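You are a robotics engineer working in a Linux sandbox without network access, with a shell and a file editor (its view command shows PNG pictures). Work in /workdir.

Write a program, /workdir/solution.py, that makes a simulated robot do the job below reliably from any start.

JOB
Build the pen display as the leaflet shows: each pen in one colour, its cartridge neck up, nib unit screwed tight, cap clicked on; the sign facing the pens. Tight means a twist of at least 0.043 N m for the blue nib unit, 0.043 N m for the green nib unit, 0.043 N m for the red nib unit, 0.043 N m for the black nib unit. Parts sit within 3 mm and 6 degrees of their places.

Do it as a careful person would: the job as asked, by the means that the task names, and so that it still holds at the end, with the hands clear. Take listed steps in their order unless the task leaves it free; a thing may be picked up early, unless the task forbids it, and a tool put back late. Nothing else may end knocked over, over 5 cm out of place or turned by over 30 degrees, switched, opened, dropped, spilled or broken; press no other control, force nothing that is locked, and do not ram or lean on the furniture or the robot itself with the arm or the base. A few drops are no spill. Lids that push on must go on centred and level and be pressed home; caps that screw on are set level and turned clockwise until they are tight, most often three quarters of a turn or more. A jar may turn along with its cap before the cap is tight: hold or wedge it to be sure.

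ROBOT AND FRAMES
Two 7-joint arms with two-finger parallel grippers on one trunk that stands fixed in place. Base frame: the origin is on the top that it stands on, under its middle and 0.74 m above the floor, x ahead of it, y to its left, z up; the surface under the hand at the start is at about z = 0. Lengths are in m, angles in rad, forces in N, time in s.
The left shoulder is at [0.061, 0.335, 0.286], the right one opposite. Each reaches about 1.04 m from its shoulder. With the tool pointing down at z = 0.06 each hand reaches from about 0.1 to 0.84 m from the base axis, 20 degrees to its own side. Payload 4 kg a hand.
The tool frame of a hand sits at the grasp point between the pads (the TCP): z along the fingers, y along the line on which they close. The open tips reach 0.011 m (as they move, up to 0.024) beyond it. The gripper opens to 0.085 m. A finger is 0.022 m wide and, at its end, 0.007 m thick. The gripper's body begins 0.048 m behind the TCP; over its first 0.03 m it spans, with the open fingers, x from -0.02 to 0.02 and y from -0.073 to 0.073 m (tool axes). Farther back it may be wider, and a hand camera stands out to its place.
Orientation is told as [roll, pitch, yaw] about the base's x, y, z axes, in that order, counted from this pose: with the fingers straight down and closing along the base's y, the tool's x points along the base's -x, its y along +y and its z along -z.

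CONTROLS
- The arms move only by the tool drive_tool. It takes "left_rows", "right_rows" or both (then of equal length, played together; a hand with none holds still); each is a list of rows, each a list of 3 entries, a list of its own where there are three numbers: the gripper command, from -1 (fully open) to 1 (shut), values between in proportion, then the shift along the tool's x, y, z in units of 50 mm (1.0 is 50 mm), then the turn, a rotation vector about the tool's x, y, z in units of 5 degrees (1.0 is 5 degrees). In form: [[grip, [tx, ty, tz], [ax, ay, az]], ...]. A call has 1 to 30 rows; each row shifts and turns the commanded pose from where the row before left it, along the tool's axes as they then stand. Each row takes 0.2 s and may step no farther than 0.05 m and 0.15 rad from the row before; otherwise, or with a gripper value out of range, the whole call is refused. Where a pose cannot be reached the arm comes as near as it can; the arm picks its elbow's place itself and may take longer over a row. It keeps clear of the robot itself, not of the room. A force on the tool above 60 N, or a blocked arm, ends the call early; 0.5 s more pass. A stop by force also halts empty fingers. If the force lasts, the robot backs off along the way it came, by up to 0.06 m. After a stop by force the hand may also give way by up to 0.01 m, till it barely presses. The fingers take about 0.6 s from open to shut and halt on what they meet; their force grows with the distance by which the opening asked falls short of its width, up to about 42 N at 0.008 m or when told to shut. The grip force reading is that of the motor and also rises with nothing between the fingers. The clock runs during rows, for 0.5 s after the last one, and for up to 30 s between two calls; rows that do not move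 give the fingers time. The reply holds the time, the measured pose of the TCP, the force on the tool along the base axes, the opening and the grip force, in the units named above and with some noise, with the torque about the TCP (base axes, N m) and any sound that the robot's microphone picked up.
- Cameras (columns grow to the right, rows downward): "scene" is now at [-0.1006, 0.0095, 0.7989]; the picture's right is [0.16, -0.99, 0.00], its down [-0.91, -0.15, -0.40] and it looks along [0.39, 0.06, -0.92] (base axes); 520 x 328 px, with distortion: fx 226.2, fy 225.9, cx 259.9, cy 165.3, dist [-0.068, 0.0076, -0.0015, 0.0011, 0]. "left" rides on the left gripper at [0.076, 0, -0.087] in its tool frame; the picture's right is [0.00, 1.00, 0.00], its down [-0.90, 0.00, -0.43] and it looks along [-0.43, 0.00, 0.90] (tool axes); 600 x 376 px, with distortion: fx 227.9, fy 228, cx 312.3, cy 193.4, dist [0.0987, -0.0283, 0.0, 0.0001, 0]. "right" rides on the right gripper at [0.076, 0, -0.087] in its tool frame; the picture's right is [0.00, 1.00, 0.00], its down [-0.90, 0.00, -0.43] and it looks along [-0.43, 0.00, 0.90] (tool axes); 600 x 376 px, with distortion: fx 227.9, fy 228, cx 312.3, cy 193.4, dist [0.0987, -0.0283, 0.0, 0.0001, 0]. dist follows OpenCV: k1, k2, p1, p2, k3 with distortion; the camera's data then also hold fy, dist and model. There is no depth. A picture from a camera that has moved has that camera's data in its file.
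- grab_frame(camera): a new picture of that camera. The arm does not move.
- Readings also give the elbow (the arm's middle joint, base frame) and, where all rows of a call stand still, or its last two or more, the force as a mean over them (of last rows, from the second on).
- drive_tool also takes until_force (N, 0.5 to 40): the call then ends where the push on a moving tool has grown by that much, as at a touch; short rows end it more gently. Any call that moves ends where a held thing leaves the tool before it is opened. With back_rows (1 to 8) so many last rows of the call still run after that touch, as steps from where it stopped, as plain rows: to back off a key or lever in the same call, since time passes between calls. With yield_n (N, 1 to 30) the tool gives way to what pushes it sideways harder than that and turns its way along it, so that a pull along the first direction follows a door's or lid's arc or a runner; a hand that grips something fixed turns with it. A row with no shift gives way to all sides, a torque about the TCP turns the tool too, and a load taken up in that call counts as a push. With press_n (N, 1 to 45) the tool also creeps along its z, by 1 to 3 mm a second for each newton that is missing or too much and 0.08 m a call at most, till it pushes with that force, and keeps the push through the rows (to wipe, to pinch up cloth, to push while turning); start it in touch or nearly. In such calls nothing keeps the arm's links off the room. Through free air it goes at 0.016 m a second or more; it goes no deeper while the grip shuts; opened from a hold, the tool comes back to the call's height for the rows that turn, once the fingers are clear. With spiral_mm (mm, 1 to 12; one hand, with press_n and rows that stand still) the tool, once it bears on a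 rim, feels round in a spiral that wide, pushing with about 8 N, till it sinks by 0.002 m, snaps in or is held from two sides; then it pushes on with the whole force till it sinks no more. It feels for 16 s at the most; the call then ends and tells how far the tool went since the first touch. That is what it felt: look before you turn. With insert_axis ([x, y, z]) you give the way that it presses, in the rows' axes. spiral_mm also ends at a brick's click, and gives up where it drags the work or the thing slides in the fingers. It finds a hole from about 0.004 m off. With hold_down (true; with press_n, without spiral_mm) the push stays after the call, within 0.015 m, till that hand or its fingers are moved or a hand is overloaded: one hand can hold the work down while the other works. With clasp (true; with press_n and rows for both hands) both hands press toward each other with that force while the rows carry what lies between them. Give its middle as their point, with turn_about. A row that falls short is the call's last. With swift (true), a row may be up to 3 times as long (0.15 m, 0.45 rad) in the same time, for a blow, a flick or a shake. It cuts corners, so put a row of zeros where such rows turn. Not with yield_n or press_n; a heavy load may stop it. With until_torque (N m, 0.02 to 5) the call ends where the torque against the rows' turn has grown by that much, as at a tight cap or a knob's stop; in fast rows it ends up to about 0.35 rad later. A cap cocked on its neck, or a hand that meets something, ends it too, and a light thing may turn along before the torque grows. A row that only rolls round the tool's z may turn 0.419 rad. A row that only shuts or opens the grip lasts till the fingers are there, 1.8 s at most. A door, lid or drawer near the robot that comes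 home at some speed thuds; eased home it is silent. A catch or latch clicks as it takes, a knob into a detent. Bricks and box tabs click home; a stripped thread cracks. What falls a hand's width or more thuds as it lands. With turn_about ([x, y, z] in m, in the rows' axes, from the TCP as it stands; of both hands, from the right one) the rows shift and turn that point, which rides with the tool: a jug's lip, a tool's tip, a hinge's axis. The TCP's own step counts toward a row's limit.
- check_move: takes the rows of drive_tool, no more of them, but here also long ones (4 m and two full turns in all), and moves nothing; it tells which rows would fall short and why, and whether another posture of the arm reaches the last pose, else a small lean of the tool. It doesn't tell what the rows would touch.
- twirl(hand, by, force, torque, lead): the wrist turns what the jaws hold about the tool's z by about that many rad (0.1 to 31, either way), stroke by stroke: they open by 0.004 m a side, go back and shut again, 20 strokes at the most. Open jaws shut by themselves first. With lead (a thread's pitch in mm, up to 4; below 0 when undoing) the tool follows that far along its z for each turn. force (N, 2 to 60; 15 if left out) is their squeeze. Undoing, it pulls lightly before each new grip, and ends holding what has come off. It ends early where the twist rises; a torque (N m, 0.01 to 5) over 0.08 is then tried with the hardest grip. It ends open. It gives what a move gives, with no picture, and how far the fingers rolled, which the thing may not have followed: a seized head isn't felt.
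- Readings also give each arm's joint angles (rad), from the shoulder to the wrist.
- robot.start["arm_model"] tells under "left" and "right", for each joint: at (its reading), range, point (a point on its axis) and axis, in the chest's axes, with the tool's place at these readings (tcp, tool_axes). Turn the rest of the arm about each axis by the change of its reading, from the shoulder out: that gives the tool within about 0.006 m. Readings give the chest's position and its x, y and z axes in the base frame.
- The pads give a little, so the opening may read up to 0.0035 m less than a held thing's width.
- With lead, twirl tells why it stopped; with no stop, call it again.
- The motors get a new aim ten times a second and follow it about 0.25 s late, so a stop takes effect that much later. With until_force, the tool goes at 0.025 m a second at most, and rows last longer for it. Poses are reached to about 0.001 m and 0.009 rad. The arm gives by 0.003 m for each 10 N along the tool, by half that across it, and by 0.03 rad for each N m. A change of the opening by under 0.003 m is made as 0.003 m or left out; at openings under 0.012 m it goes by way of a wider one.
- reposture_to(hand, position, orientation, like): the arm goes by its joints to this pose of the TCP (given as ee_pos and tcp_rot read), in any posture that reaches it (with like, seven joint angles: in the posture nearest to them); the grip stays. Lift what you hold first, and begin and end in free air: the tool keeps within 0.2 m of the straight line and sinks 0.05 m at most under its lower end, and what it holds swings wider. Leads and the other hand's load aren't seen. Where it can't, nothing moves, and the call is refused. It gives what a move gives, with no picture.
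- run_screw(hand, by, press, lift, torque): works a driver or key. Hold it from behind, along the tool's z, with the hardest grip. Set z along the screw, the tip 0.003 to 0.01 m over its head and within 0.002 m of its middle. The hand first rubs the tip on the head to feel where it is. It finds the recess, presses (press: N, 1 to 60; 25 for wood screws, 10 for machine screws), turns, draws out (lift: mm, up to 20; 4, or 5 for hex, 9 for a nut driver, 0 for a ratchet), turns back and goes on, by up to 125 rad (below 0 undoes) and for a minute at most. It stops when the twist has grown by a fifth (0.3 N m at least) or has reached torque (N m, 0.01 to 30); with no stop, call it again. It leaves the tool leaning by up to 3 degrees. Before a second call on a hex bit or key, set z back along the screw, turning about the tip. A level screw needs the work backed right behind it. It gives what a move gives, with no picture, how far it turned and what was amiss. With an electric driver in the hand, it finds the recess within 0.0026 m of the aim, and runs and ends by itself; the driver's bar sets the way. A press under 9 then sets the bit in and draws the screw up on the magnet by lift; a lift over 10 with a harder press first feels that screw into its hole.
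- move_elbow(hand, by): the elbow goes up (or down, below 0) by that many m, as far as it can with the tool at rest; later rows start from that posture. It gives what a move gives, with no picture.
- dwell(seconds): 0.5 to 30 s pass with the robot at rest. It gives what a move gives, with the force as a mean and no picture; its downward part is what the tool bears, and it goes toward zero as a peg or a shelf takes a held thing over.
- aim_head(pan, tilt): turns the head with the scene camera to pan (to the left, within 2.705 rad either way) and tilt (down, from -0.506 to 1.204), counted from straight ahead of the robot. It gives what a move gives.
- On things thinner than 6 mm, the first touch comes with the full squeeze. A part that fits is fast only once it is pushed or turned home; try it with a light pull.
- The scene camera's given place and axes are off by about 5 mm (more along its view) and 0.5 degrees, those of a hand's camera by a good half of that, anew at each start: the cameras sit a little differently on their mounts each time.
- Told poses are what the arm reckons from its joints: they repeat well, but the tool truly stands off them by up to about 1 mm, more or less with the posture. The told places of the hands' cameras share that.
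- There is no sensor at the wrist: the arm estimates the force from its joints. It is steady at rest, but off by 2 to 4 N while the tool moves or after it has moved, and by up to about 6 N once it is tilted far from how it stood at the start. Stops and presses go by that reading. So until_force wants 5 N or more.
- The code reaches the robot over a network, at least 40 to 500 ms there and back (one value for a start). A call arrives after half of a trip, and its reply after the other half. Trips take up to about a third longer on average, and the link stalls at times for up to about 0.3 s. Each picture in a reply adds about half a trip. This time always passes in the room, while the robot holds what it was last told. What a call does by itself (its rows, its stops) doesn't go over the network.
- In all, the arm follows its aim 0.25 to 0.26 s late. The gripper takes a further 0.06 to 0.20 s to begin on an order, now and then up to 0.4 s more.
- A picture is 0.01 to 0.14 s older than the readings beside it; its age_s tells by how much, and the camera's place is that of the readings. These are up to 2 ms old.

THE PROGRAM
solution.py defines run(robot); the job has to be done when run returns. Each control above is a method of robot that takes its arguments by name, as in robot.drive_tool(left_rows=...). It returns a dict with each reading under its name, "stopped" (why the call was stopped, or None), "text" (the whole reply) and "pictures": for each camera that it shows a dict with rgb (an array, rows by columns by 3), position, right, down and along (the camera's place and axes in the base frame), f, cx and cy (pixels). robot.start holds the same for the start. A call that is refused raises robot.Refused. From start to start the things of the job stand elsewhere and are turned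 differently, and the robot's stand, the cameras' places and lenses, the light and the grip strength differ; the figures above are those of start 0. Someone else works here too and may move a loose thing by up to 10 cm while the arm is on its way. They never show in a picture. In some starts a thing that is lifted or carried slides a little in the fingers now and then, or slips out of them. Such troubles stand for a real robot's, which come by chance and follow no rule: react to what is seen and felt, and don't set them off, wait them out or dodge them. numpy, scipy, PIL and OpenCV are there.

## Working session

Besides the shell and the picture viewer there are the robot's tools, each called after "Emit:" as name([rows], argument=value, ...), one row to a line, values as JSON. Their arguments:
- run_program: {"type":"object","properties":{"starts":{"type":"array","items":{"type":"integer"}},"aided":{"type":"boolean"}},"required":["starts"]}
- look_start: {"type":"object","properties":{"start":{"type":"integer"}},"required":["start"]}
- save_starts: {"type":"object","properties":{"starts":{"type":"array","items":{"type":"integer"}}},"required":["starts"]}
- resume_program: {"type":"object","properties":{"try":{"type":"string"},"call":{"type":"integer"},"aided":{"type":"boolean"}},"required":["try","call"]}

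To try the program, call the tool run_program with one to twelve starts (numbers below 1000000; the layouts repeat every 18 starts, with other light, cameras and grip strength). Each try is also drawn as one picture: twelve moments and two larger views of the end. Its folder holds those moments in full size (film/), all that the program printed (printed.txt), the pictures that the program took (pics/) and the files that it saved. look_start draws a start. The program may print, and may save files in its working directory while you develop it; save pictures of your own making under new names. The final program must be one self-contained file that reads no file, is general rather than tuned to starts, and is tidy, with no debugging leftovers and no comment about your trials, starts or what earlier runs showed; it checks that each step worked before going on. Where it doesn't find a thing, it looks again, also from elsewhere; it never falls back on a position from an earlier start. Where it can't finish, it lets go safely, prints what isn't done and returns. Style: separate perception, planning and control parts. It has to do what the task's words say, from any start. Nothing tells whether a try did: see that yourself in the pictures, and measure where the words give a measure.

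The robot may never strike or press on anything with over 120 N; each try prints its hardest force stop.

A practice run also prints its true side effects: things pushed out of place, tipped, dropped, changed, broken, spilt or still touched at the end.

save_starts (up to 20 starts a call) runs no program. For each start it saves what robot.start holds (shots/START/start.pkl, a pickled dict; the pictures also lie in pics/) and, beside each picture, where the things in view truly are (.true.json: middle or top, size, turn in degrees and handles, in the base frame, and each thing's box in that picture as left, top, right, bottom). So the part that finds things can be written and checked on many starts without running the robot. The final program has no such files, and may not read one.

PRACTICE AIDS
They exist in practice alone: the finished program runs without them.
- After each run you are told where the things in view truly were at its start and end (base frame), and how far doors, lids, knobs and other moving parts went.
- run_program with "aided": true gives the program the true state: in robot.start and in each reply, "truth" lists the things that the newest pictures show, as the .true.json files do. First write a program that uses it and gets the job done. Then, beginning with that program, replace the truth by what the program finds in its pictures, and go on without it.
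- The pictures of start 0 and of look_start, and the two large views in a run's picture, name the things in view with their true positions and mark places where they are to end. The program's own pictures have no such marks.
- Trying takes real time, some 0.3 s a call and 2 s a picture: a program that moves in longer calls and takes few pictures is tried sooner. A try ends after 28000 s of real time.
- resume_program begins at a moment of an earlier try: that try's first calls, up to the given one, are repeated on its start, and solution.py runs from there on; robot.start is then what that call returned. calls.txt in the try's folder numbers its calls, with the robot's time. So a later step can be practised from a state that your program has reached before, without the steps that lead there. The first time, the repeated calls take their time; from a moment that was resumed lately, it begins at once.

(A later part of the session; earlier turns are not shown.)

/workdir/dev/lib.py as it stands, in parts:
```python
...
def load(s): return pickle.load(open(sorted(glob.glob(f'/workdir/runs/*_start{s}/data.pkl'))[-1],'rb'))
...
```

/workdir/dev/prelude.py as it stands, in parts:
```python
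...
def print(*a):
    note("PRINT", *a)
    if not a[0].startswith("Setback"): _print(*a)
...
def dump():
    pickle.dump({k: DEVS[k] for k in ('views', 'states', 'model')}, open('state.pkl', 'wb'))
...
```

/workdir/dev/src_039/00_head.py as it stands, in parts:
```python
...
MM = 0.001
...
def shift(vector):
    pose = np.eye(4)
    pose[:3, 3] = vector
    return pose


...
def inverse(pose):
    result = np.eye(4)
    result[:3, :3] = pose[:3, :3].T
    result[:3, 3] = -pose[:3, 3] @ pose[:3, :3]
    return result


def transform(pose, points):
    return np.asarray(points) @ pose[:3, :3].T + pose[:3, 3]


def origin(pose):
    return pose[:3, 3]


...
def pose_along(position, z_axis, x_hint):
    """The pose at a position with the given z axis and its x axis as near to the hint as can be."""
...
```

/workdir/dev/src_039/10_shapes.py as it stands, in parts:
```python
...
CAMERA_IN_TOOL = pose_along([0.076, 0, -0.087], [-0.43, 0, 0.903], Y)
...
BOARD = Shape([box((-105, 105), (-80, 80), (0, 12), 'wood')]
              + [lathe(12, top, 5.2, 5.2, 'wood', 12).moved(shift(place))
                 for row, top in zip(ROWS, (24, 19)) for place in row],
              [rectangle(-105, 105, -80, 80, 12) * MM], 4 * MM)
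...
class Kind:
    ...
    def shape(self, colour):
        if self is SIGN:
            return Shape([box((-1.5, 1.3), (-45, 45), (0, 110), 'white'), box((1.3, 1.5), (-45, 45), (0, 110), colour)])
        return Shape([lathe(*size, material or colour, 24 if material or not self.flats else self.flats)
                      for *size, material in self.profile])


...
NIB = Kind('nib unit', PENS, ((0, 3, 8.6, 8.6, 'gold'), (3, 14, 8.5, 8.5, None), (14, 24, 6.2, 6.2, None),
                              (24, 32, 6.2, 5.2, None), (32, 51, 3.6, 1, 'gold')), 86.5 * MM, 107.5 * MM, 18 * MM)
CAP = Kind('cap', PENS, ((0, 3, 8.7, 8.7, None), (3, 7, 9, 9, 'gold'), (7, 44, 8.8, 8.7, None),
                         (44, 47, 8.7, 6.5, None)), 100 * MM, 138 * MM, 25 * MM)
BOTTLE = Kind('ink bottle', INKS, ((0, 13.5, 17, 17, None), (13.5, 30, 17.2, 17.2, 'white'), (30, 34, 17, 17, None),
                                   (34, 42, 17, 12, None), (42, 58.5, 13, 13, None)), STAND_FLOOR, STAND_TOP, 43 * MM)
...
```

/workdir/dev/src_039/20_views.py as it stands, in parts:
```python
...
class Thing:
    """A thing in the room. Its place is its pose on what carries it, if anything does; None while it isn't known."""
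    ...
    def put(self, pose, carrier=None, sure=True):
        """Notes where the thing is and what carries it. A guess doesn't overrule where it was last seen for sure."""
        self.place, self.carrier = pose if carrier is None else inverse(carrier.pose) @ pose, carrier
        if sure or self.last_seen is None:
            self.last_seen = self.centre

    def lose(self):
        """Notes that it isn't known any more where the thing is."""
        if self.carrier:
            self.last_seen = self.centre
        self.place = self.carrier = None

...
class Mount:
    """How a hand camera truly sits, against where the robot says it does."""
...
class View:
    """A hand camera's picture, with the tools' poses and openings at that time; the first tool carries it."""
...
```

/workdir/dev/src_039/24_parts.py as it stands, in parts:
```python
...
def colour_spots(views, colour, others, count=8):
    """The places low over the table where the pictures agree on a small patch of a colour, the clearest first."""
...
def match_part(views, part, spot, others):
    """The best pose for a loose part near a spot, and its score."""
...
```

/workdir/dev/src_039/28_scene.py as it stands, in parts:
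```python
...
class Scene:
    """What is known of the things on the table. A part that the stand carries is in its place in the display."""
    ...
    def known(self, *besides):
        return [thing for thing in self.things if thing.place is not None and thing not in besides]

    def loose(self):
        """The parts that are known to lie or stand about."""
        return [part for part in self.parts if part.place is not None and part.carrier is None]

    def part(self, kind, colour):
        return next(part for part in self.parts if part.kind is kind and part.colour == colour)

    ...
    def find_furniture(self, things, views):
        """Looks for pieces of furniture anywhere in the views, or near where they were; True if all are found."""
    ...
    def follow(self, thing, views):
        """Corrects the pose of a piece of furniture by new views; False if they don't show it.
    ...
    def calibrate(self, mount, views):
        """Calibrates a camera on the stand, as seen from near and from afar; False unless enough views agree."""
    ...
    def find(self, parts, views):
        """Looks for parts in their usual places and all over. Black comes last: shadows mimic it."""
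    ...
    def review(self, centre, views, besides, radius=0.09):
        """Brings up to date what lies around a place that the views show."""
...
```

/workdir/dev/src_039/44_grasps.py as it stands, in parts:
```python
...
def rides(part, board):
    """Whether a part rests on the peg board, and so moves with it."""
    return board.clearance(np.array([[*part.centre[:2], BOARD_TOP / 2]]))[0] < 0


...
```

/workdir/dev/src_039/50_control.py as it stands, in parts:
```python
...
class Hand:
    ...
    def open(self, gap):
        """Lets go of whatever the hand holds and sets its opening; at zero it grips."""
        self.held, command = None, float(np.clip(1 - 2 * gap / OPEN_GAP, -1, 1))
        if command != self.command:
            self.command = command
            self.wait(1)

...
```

View /workdir/pics/a.png

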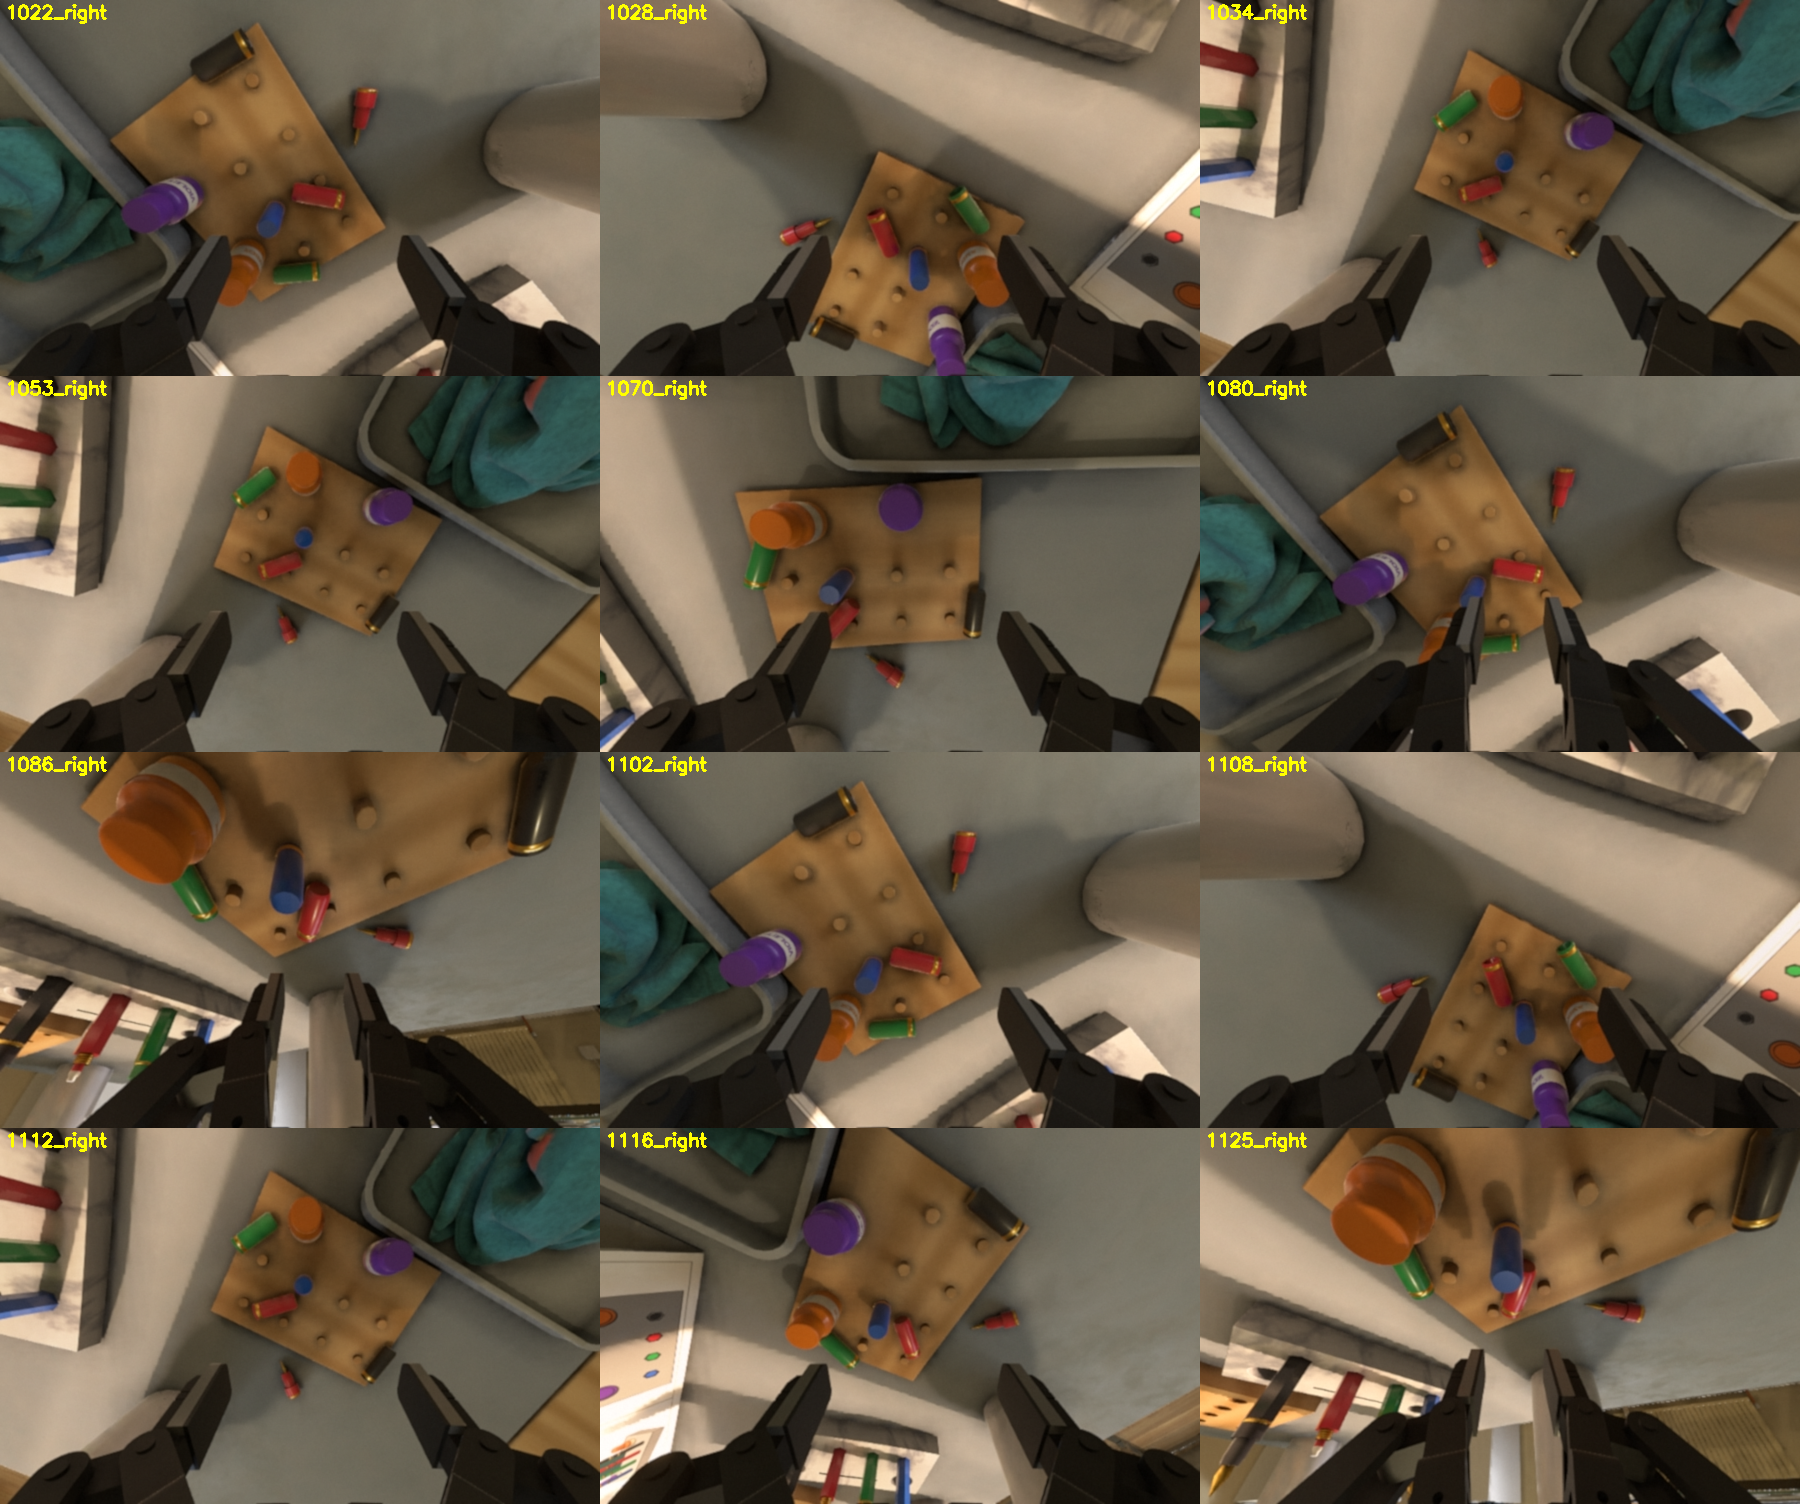

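```bash
cd /workdir; export OMP_NUM_THREADS=1; sed -n 48,156p dev/src/20_views.py; grep -n "^NIB\|^CAP\|^class Kind" -A4 dev/src/10_shapes.py; ls runs/040_start236/pics/*.png | awk -F/ '{print $NF}' | sort -n | awk -F_ '$1+0>=1125 && $1+0<=1330' | tr '\n' ' '; python - <<'E'
import cv2,numpy as np,glob,os
P='runs/040_start236/pics/'
F=sorted(glob.glob(P+'*.png'),key=lambda f:int(os.path.basename(f).split('_')[0]))
n=lambda f:int(os.path.basename(f).split('_')[0])
sel=[f for f in F if n(f) in (891,895,912,917,951,956,976,992,997,1003,1007,1013,1017)]+[f for f in F if 1125<n(f)][:11]
ims=[]
for f in sel[:24]:
    im=cv2.resize(cv2.imread(f),(480,301)); cv2.putText(im,os.path.basename(f),(5,18),0,0.6,(0,255,255),2); ims.append(im)
cv2.imwrite('pics/a.png',np.vstack([np.hstack(ims[i:i+4]) for i in range(0,24,4)]))
E
```

```text
        return near


COLOURS = {'blue': (57, 80, 142), 'green': (54, 116, 64), 'red': (161, 50, 53), 'purple': (107, 60, 145),
           'orange': (187, 101, 30), 'gold': (170, 125, 45), 'teal': (40, 105, 115), 'wood': (213, 168, 121),
           'black': (55, 52, 50), 'white': (210, 205, 195), 'grey': (150, 150, 150)}


def balanced(image):
    """The image with its colour cast taken out and its grey surfaces, mostly the table, brought to one level."""
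    pixels = image[::4, ::4].reshape(-1, 3)
    top = pixels.max(1)
    grey = pixels[(pixels.min(1) > 0.67 * top) & (top > 0.6 * np.median(top)) & (top < 250)]
    if len(grey) < 100:
        return image
    return image * np.float32(140 / np.median(grey.mean(1)) / np.median(grey / grey.mean(1, keepdims=True), axis=0))


def shade(image, material):
    """For each pixel, how near its tint is to a material's; brightness counts for black and white alone."""
    levels = np.log(image + 8) - np.log(np.float32(COLOURS[material]) + 8)
    brightness = levels @ np.float32([1 / 3] * 3)
    tint = levels - brightness[..., None]
    return brightness * {'black': -0.6, 'white': 0.3}.get(material, 0) - np.sqrt((tint * tint) @ np.float32([1] * 3))


def likeness(image, material):
    """For each pixel, how much more it looks like a material than the table and the wood do."""
    return shade(image, material) - shade(np.float32([COLOURS['grey'], COLOURS['wood']]), material).max()


def softened(difference):
    return difference / (np.abs(difference) + 0.1)


class Mount:
    """How a hand camera truly sits, against where the robot says it does."""

    def __init__(self):
        self.correction = np.eye(4)
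        self.calibrated = False


class View:
    """A hand camera's picture, with the tools' poses and openings at that time; the first tool carries it."""

    def __init__(self, picture, mount, tools):
        self.told = pose_along(picture['position'], picture['along'], picture['right'])
        self.mount, self.tools = mount, tools
        self.focal = np.array([picture['f'], picture.get('fy', picture['f'])])
        self.middle = np.array([picture['cx'], picture['cy']])
        self.distortion = np.array(picture.get('dist', np.zeros(5)), float)
        self.image = balanced(cv2.GaussianBlur(picture['rgb'].astype(np.float32), (0, 0), 0.6))
        self.masks = {}

    @property
    def pose(self):
        return self.told @ self.mount.correction

    @property
    def eye(self):
        return origin(self.pose)

    def project(self, points):
        """The pixels at which points in the base frame appear."""
        local = transform(inverse(self.pose), points)
        flat = np.clip(local[..., :2] / np.maximum(local[..., 2:], 1e-4), -1.6, 1.6)
        x, y = flat[..., 0], flat[..., 1]
        k1, k2, p1, p2, k3 = self.distortion
        square = np.minimum(x * x + y * y, 2.6)
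        gain = 1 + square * (k1 + square * (k2 + square * k3)) + 2 * p1 * y + 2 * p2 * x
        return (flat * gain[..., None] + square[..., None] * [p2, p1]) * self.focal + self.middle

    @property
    def open_mask(self):
        """The pixels that no gripper covers."""
        calibrated = self.mount.calibrated
        if calibrated not in self.masks:
            covered = np.zeros(self.image.shape[:2], np.uint8)
            for index, (tool, gap) in enumerate(self.tools):
                for piece in gripper(round(gap / MM)).pieces + (WRIST.pieces if index else []):
                    points = transform(tool, (piece.corners[:, None] + piece.corners[None]).reshape(-1, 3) / 2)
                    points = points[(points - self.eye) @ axis(self.pose) > 0.02]
                    if len(points) > 2:
                        cv2.fillConvexPoly(covered, cv2.convexHull(np.round(self.project(points)).astype(np.int32)), 1)
            covered[[0, -1]] = covered[:, [0, -1]] = 1
            reach = 5 if calibrated else 25
            self.masks[calibrated] = 1 - cv2.dilate(covered, np.ones((reach, reach), np.uint8))
        return self.masks[calibrated]

    def sees(self, points, others=(), margin=1.5 * MM):
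        """For each point, whether it is in the picture and hidden by neither a gripper nor another thing."""
        seen = sample(self.open_mask, self.project(points)) > 0
        for thing in others:
            seen[seen] = ~thing.hides(self.eye, points[seen], margin)
        return seen

    @functools.lru_cache(maxsize=40)
    def likeness(self, material):
        return likeness(self.image, material)


def sample(image, pixels):
    """An image's values at any array of pixel positions; zero outside it."""
    flat = pixels.reshape(-1, 2).astype(np.float32)
    padded = np.zeros((len(flat) // 1024 + 1, 1024, 2), np.float32)
    padded.reshape(-1, 2)[:len(flat)] = flat
    values = cv2.remap(image, padded, None, cv2.INTER_LINEAR)
    return values.reshape(-1, *image.shape[2:])[:len(flat)].reshape(pixels.shape[:-1] + image.shape[2:])
214:class Kind:
215-    """A kind of part. Its origin is the middle of its lower end; lengths in the profile are millimetres."""
216-    name: str
217-    colours: tuple
218-    profile: tuple      # sections from below: (from, to, lower radius, upper radius, material or None for its colour)
--
246:NIB = Kind('nib unit', PENS, ((0, 3, 8.6, 8.6, 'gold'), (3, 14, 8.5, 8.5, None), (14, 24, 6.2, 6.2, None),
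247-                              (24, 32, 6.2, 5.2, None), (32, 51, 3.6, 1, 'gold')), 86.5 * MM, 107.5 * MM, 18 * MM)
248:CAP = Kind('cap', PENS, ((0, 3, 8.7, 8.7, None), (3, 7, 9, 9, 'gold'), (7, 44, 8.8, 8.7, None),
249-                         (44, 47, 8.7, 6.5, None)), 100 * MM, 138 * MM, 25 * MM)
250-BOTTLE = Kind('ink bottle', INKS, ((0, 13.5, 17, 17, None), (13.5, 30, 17.2, 17.2, 'white'), (30, 34, 17, 17, None),
251-                                   (34, 42, 17, 12, None), (42, 58.5, 13, 13, None)), STAND_FLOOR, STAND_TOP, 43 * MM)
252-SIGN = Kind('sign', ('teal',), ((0, 110, 1.5, 1.5, None),), STAND_FLOOR, STAND_TOP, 85 * MM, 2)
1125_right.png 1141_left.png 1168_right.png 1172_right.png 1178_left.png 1189_left.png 1208_left.png 1232_right.png 1251_right.png 1270_right.png 1289_right.png 1312_right.png 
```

View /workdir/pics/a.png

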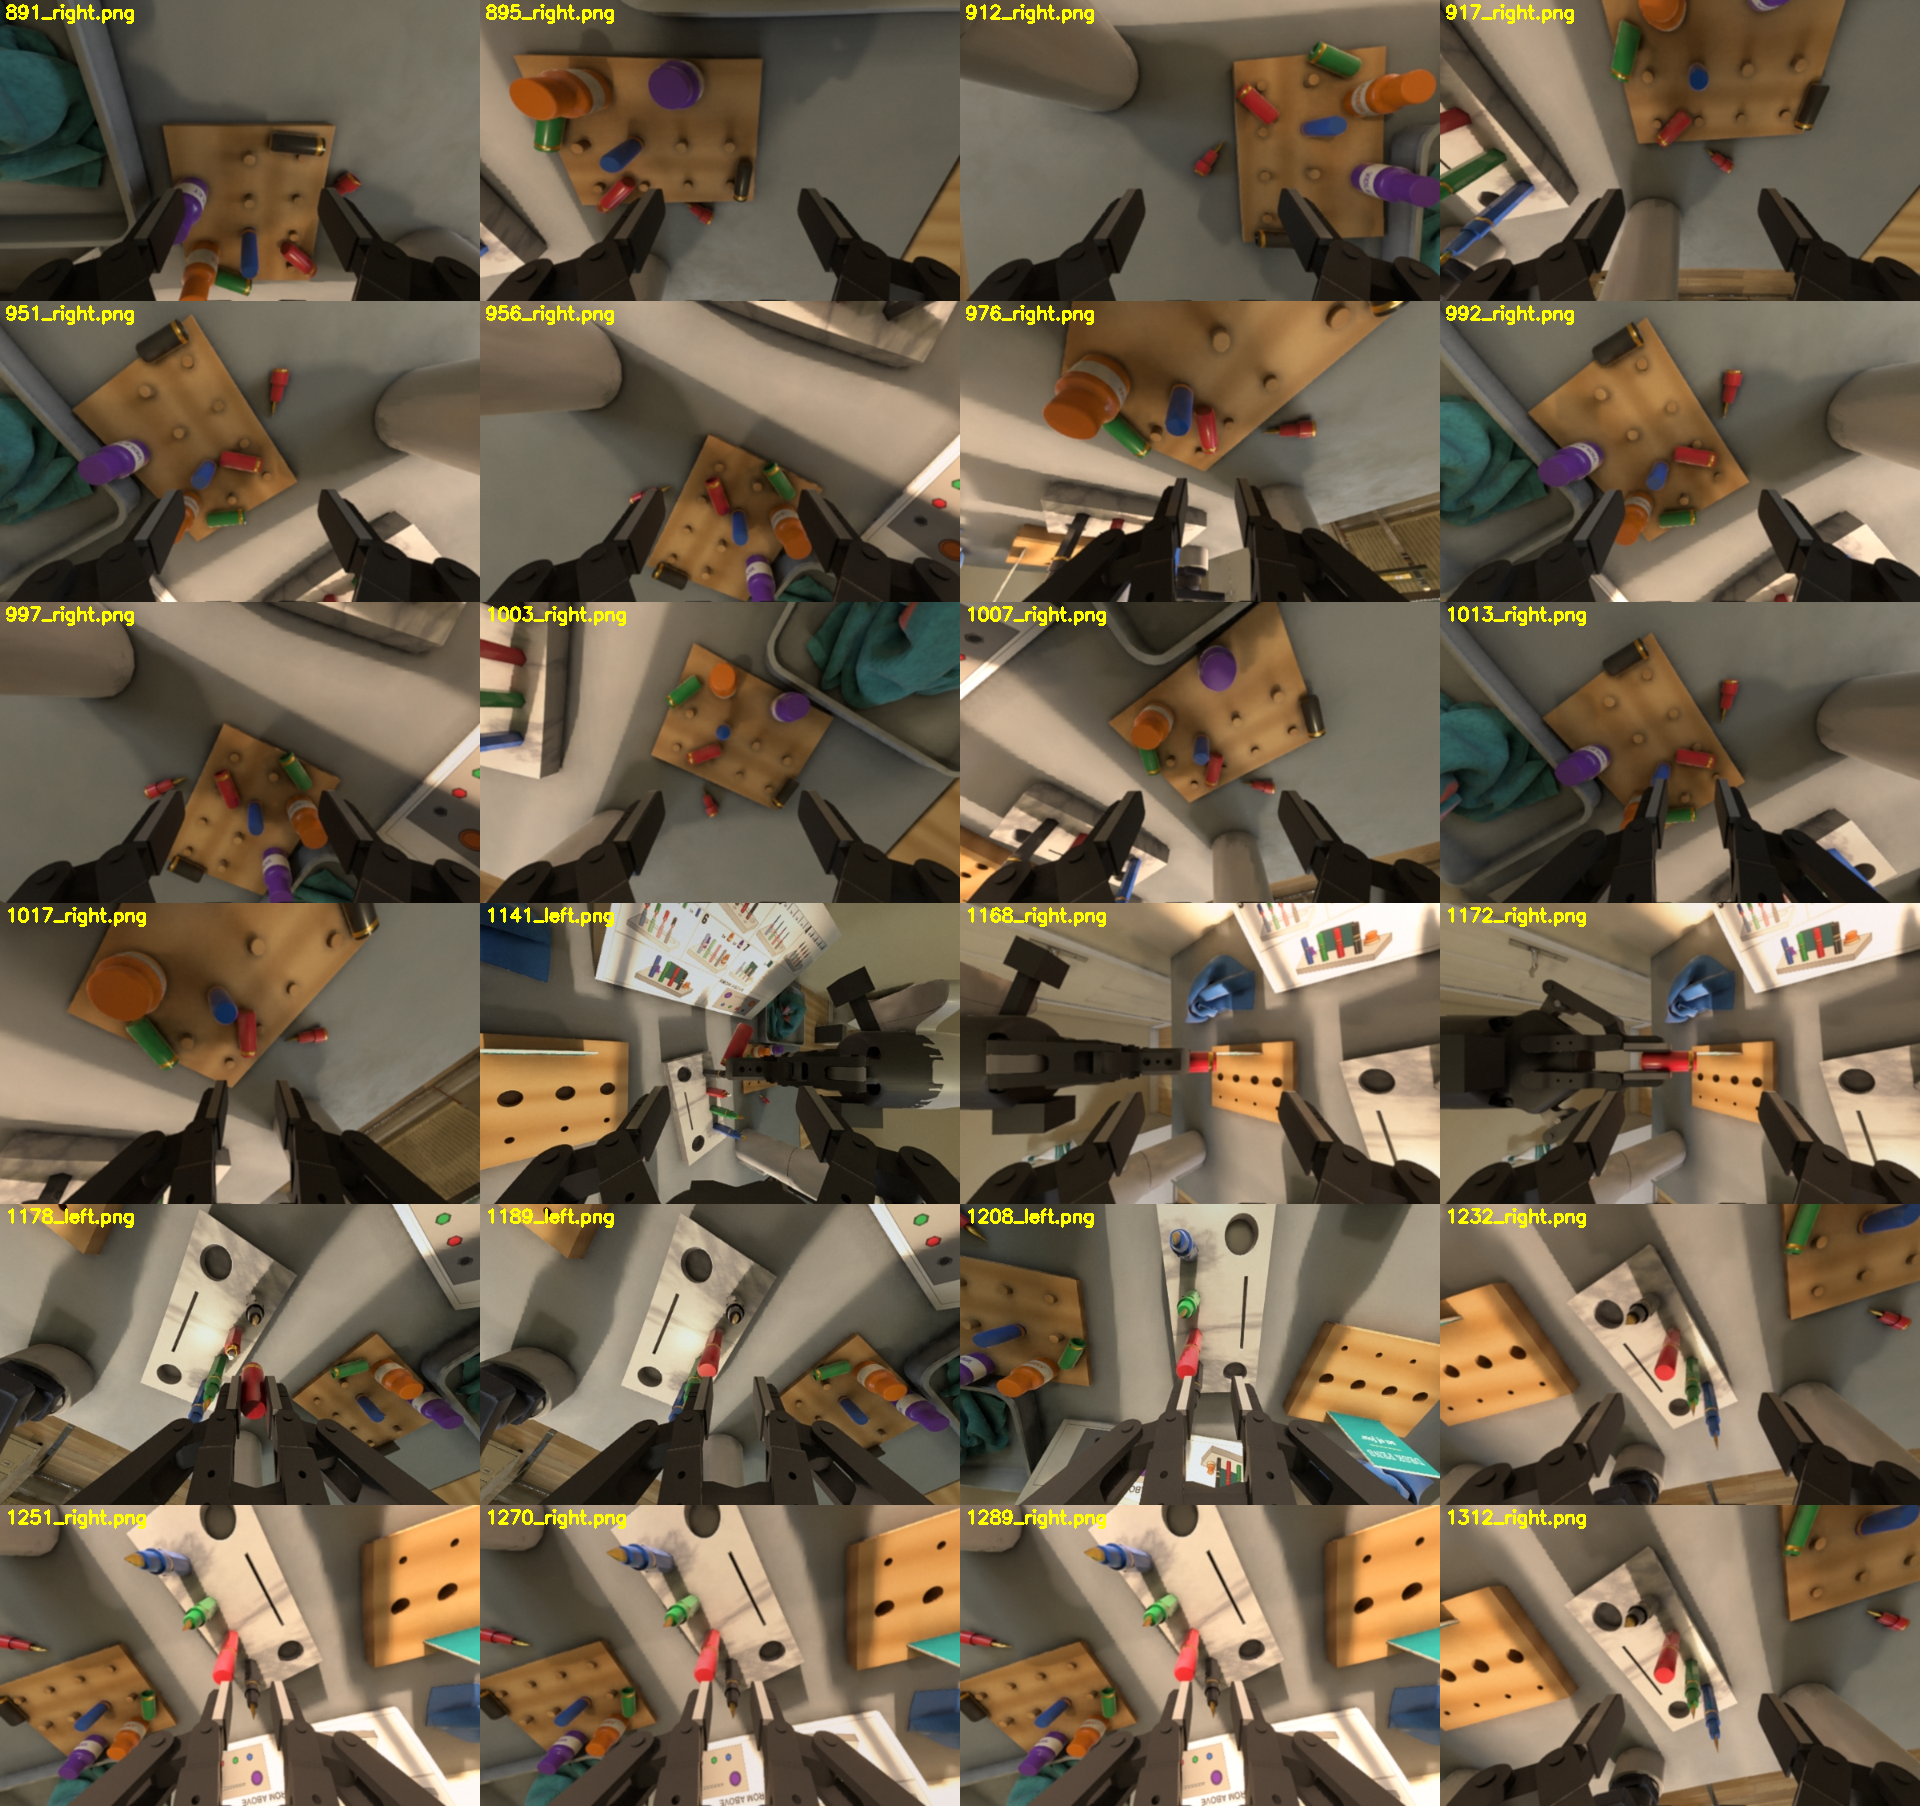

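```bash
cd /workdir; export OMP_NUM_THREADS=1 OPENBLAS_NUM_THREADS=1; sed -n 1,30p dev/lib.py | cut -c1-200; grep -n "CAMERA_IN_TOOL =" dev/src/*.py; grep -n "def view" -A10 dev/src/50_control.py; cat > dev/raw.py <<'E'
exec(open('/workdir/dev/lib.py').read())
import json
class Raw:
    def __init__(s,name):
        s.dir=f'/workdir/runs/{name}/pics/'; s.m={'left':Mount(),'right':Mount()}
        s.F={int(os.path.basename(f).split('_')[0]):f for f in glob.glob(s.dir+'*.png') if not os.path.basename(f).startswith('000')}
    def view(s,n,gap=85,other=None):
        f=s.F[n]; cam=f.split('_')[-1][:-4]; pic=json.load(open(f[:-4]+'.json')); pic['rgb']=cv2.imread(f)[:,:,::-1].copy()
        told=pose_along(pic['position'],pic['along'],pic['right']); tool=told@inverse(CAMERA_IN_TOOL)
        v=View(pic,s.m[cam],[(tool,gap*MM)]+([other] if other else [])); v.rgb=pic['rgb']; v.cam=cam; v.call=n; return v
E
cat > /tmp/a.py <<'E'
exec(open('/workdir/dev/raw.py').read())
import time
r=Raw('040_start236'); N=sorted(r.F); print([(n,r.F[n][-9:-4]) for n in N[:42]])
S=Scene(); V=[r.view(n) for n in N[:15]]
print(S.find_furniture([S.stand,S.leaflet],V))
V=[r.view(n) for n in N[:23]]
for c in ('right','left'): print(S.calibrate(r.m[c],V))
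S.leaflet.lose(); print(S.find_furniture([S.leaflet,S.rack,S.board],V)); S.find_furniture([S.tray],V)
pickle.dump(({c:m.correction for c,m in r.m.items()},{t.name:t.place for t in S.furniture}),open('/tmp/236.pkl','wb'))
E
python /tmp/a.py 2>&1 | cut -c1-900
```

```text
import glob,pickle,time,sys,os
import numpy as np, cv2
np.set_printoptions(suppress=True,precision=2,linewidth=170)
def note(*a): print(*[round(x,2) if isinstance(x,float) else x for x in a]) if VERB else None
VERB=False
def part_error(part,pose): return ''
for _f in sorted(glob.glob('/workdir/dev/src/*.py')):
    exec(compile(open(_f).read(),_f,'exec'))
STARTS=[0,1,19]+list(range(2,18))
def load(s): return pickle.load(open(sorted(glob.glob(f'/workdir/runs/*_start{s}/data.pkl'))[-1],'rb'))
def tpose(t):
    """true pose, origin at the middle"""
    a=(t['yaw']-90)*DEG; ti=t['tilt']*DEG
    if t['tilt']==0: return shift(t['centre'])@turn(Z*t['yaw']*DEG)
    return pose_along(t['centre'],heading(a)*np.sin(ti)+Z*np.cos(ti),heading(a+np.pi/2))
def rdpose(rd,h):
    p=shift(rd[h+'_ee_pos']); p[:3,:3]=Rotation.from_euler('xyz',rd[h+'_tcp_rot']).as_matrix()@np.diag([-1.,1,-1]); return p
def rawproj(p,P):
    q=(P-p['position'])@np.c_[p['right'],p['down'],p['along']]; x=q[...,:2]/q[...,2:]; r2=(x*x).sum(-1,keepdims=True)
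    return x*(1+p['dist'][0]*r2+p['dist'][1]*r2*r2)*p['f']+[p['cx'],p['cy']]
def sheet(ims,cols,name='a'):
    H=max(i.shape[0] for i in ims);W=max(i.shape[1] for i in ims)
    ims=[np.pad(i,((0,H-i.shape[0]),(0,W-i.shape[1]),(0,0))) for i in ims]
    while len(ims)%cols: ims.append(np.zeros_like(ims[0]))
    cv2.imwrite(f'/workdir/pics/{name}.png',np.vstack([np.hstack(ims[i:i+cols]) for i in range(0,len(ims),cols)])[:,:,::-1])
def label(im,t):
    im=np.ascontiguousarray(im); cv2.putText(im,str(t),(3,12),0,0.42,(255,255,0),1); return im
def views_of(d,mounts=None):
    mounts=mounts or {'left':Mount(),'right':Mount()}; out=[]
    for p in d['pics']:
dev/src/10_shapes.py:155:CAMERA_IN_TOOL = pose_along([0.076, 0, -0.087], [-0.43, 0, 0.903], Y)
133:    def view(self):
134-        """A picture of the hand's camera, taken once the arm is at rest."""
135-        self.call('dwell', seconds=0.5)
136-        picture = self.robot.grab_frame(camera=self.name)['pictures'][self.name]
137-        return View(picture, self.mount, [(hand.pose, hand.gap) for hand in (self, self.other)])
138-
139-    def travel(self, goal, things, then=()):
140-        """Goes to a pose on a way that is free of the things; False if there is none."""
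141-        route = plan_route(self, goal, list(then), things)
142-        if route is None:
143-            return False
[(11, '_left'), (16, '_left'), (21, '_left'), (26, '_left'), (31, '_left'), (36, '_left'), (41, '_left'), (49, 'right'), (54, 'right'), (59, 'right'), (65, 'right'), (70, 'right'), (75, 'right'), (81, 'right'), (87, 'right'), (92, 'right'), (100, 'right'), (104, 'right'), (110, 'right'), (120, '_left'), (124, '_left'), (130, '_left'), (135, '_left'), (140, '_left'), (144, '_left'), (149, '_left'), (157, 'right'), (163, 'right'), (167, 'right'), (172, 'right'), (176, 'right'), (180, 'right'), (188, '_left'), (205, 'right'), (209, 'right'), (215, '_left'), (230, '_left'), (246, 'right'), (250, 'right'), (257, '_left'), (270, '_left'), (285, 'right')]
True
True
True
True
```

```bash
cd /workdir; export OMP_NUM_THREADS=1 OPENBLAS_NUM_THREADS=1; cat > /tmp/b.py <<'E'
exec(open('/workdir/dev/raw.py').read())
def part_error(part,pose): return transform(pose,part.shape.centre)/MM
r=Raw('040_start236'); N=sorted(r.F); M,Fu=pickle.load(open('/tmp/236.pkl','rb'))
for c in M: r.m[c].correction,r.m[c].calibrated=M[c],True
S=Scene()
for t in S.furniture: t.place=Fu[t.name]
VERB=True
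V=[r.view(n) for n in N[:32]]
S.follow(S.board,V[-6:])
S.find([p for p in S.parts if p.kind in (NIB,CAP,BOTTLE)],V)
for p in S.parts:
    if p.kind is NIB and p.colour!='red': p.lose()
nib,cap=S.part(NIB,'red'),S.part(CAP,'red')
print('--- before shift'); V=[r.view(891),r.view(895)]; S.review(nib.centre,V,nib)
print('--- after shift')
V=[r.view(n) for n in (912,917,921,925)]
old=S.board.pose; S.follow(S.board,V); d=origin(S.board.pose)-origin(old)
for p in S.loose():
    if rides(p,Thing('b',BOARD,old)): p.put(shift(d*[1,1,0])@p.pose)
nib.lose()
S.review(np.r_[nib.last_seen[:2],0],V,None,0.15); S.find([p for p in (nib,cap) if p.place is None],V)
print(nib.centre/MM,cap.centre/MM)
VERB=False
for ns in [(912,917,921,925),(930,935),(951,956,962,966),(972,976),(1013,1017),(1080,1086),(1102,1108,1112,1116),(1121,1125)]:
    V=[r.view(n,85 if len(ns)>2 else 30) for n in ns]; o=S.known(nib,cap)
    out=[]
    for spot in (np.array([0.19,-0.428,0.008]),np.array([0.26,-0.375,0.02])):
        sp=min(colour_spots(V,'red',o,8),key=lambda s:np.linalg.norm(s-spot))
        out.append([(round(m[1],2),np.round(transform(m[0],p.shape.centre)/MM).tolist()) for p in (nib,cap) for m in [match_part(V,p,sp,o)]])
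    print(ns,'\n  at nib:',out[0],'\n  at cap:',out[1])
E
time python /tmp/b.py 2>&1 | cut -c1-200
```

```text
follow peg board 0.79 [-0.24 -1.16 -0.59]
found purple ink bottle 0.73 [ 345.66 -434.28   40.67]
found orange ink bottle 0.7 [ 337.87 -349.71   40.51]
found blue nib unit 0.62 [ 358.97 -524.69    6.06]
found blue cap 0.43 [ 284.18 -374.18   35.77]
found green nib unit 0.69 [ 373.61 -283.49    5.75]
found green cap 0.7 [ 305.56 -306.82   20.62]
found red nib unit 0.61 [ 188.69 -429.32   10.82]
found red cap 0.59 [ 226.23 -344.95   20.58]
found black nib unit 0.57 [ 148.44 -495.13    6.36]
found black cap 0.56 [ 241.98 -489.42   20.75]
--- before shift
follow peg board 0.83 [-0.19  0.35 -0.32]
--- after shift
furniture peg board 0.14 [ 300. -423.    0.] -86.0
follow peg board 0.63 [ 16.58 -22.19  -0.6 ]
follow peg board 0.74 [ 0.06  0.02 -0.47]
found black cap 0.62 [ 264.63 -521.94   20.96]
found red nib unit 0.63 [ 189.52 -428.01    6.37]
[ 189.52 -428.01    6.37] [ 242.81 -367.13   20.58]
(912, 917, 921, 925) 
  at nib: [(0.63, [190.0, -428.0, 6.0]), (0.55, [189.0, -431.0, 10.0])] 
  at cap: [(0.34, [245.0, -373.0, 18.0]), (0.6, [240.0, -370.0, 21.0])]
(930, 935) 
  at nib: [(0.67, [190.0, -427.0, 6.0]), (0.57, [189.0, -432.0, 10.0])] 
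  at cap: [(0.35, [245.0, -369.0, 17.0]), (0.59, [240.0, -370.0, 21.0])]
(951, 956, 962, 966) 
  at nib: [(0.61, [190.0, -427.0, 7.0]), (0.55, [189.0, -432.0, 9.0])] 
  at cap: [(0.3, [264.0, -389.0, 19.0]), (0.59, [261.0, -383.0, 21.0])]
(972, 976) 
  at nib: [(0.66, [190.0, -428.0, 7.0]), (0.56, [188.0, -430.0, 11.0])] 
  at cap: [(0.36, [267.0, -383.0, 17.0]), (0.52, [261.0, -383.0, 20.0])]
(1013, 1017) 
  at nib: [(0.64, [190.0, -428.0, 6.0]), (0.56, [189.0, -432.0, 10.0])] 
  at cap: [(0.32, [261.0, -392.0, 18.0]), (0.6, [257.0, -389.0, 21.0])]
(1080, 1086) 
  at nib: [(0.68, [190.0, -427.0, 6.0]), (0.56, [187.0, -430.0, 10.0])] 
  at cap: [(0.68, [190.0, -427.0, 6.0]), (0.56, [187.0, -430.0, 10.0])]
(1102, 1108, 1112, 1116) 
  at nib: [(0.66, [190.0, -427.0, 7.0]), (0.58, [189.0, -431.0, 10.0])] 
  at cap: [(0.31, [272.0, -373.0, 18.0]), (0.55, [267.0, -372.0, 21.0])]
(1121, 1125) 
  at nib: [(0.67, [190.0, -427.0, 7.0]), (0.57, [188.0, -430.0, 10.0])] 
  at cap: [(0.67, [190.0, -427.0, 7.0]), (0.57, [188.0, -430.0, 10.0])]
real	0m36.607s
user	0m36.698s
sys	0m1.280s
```

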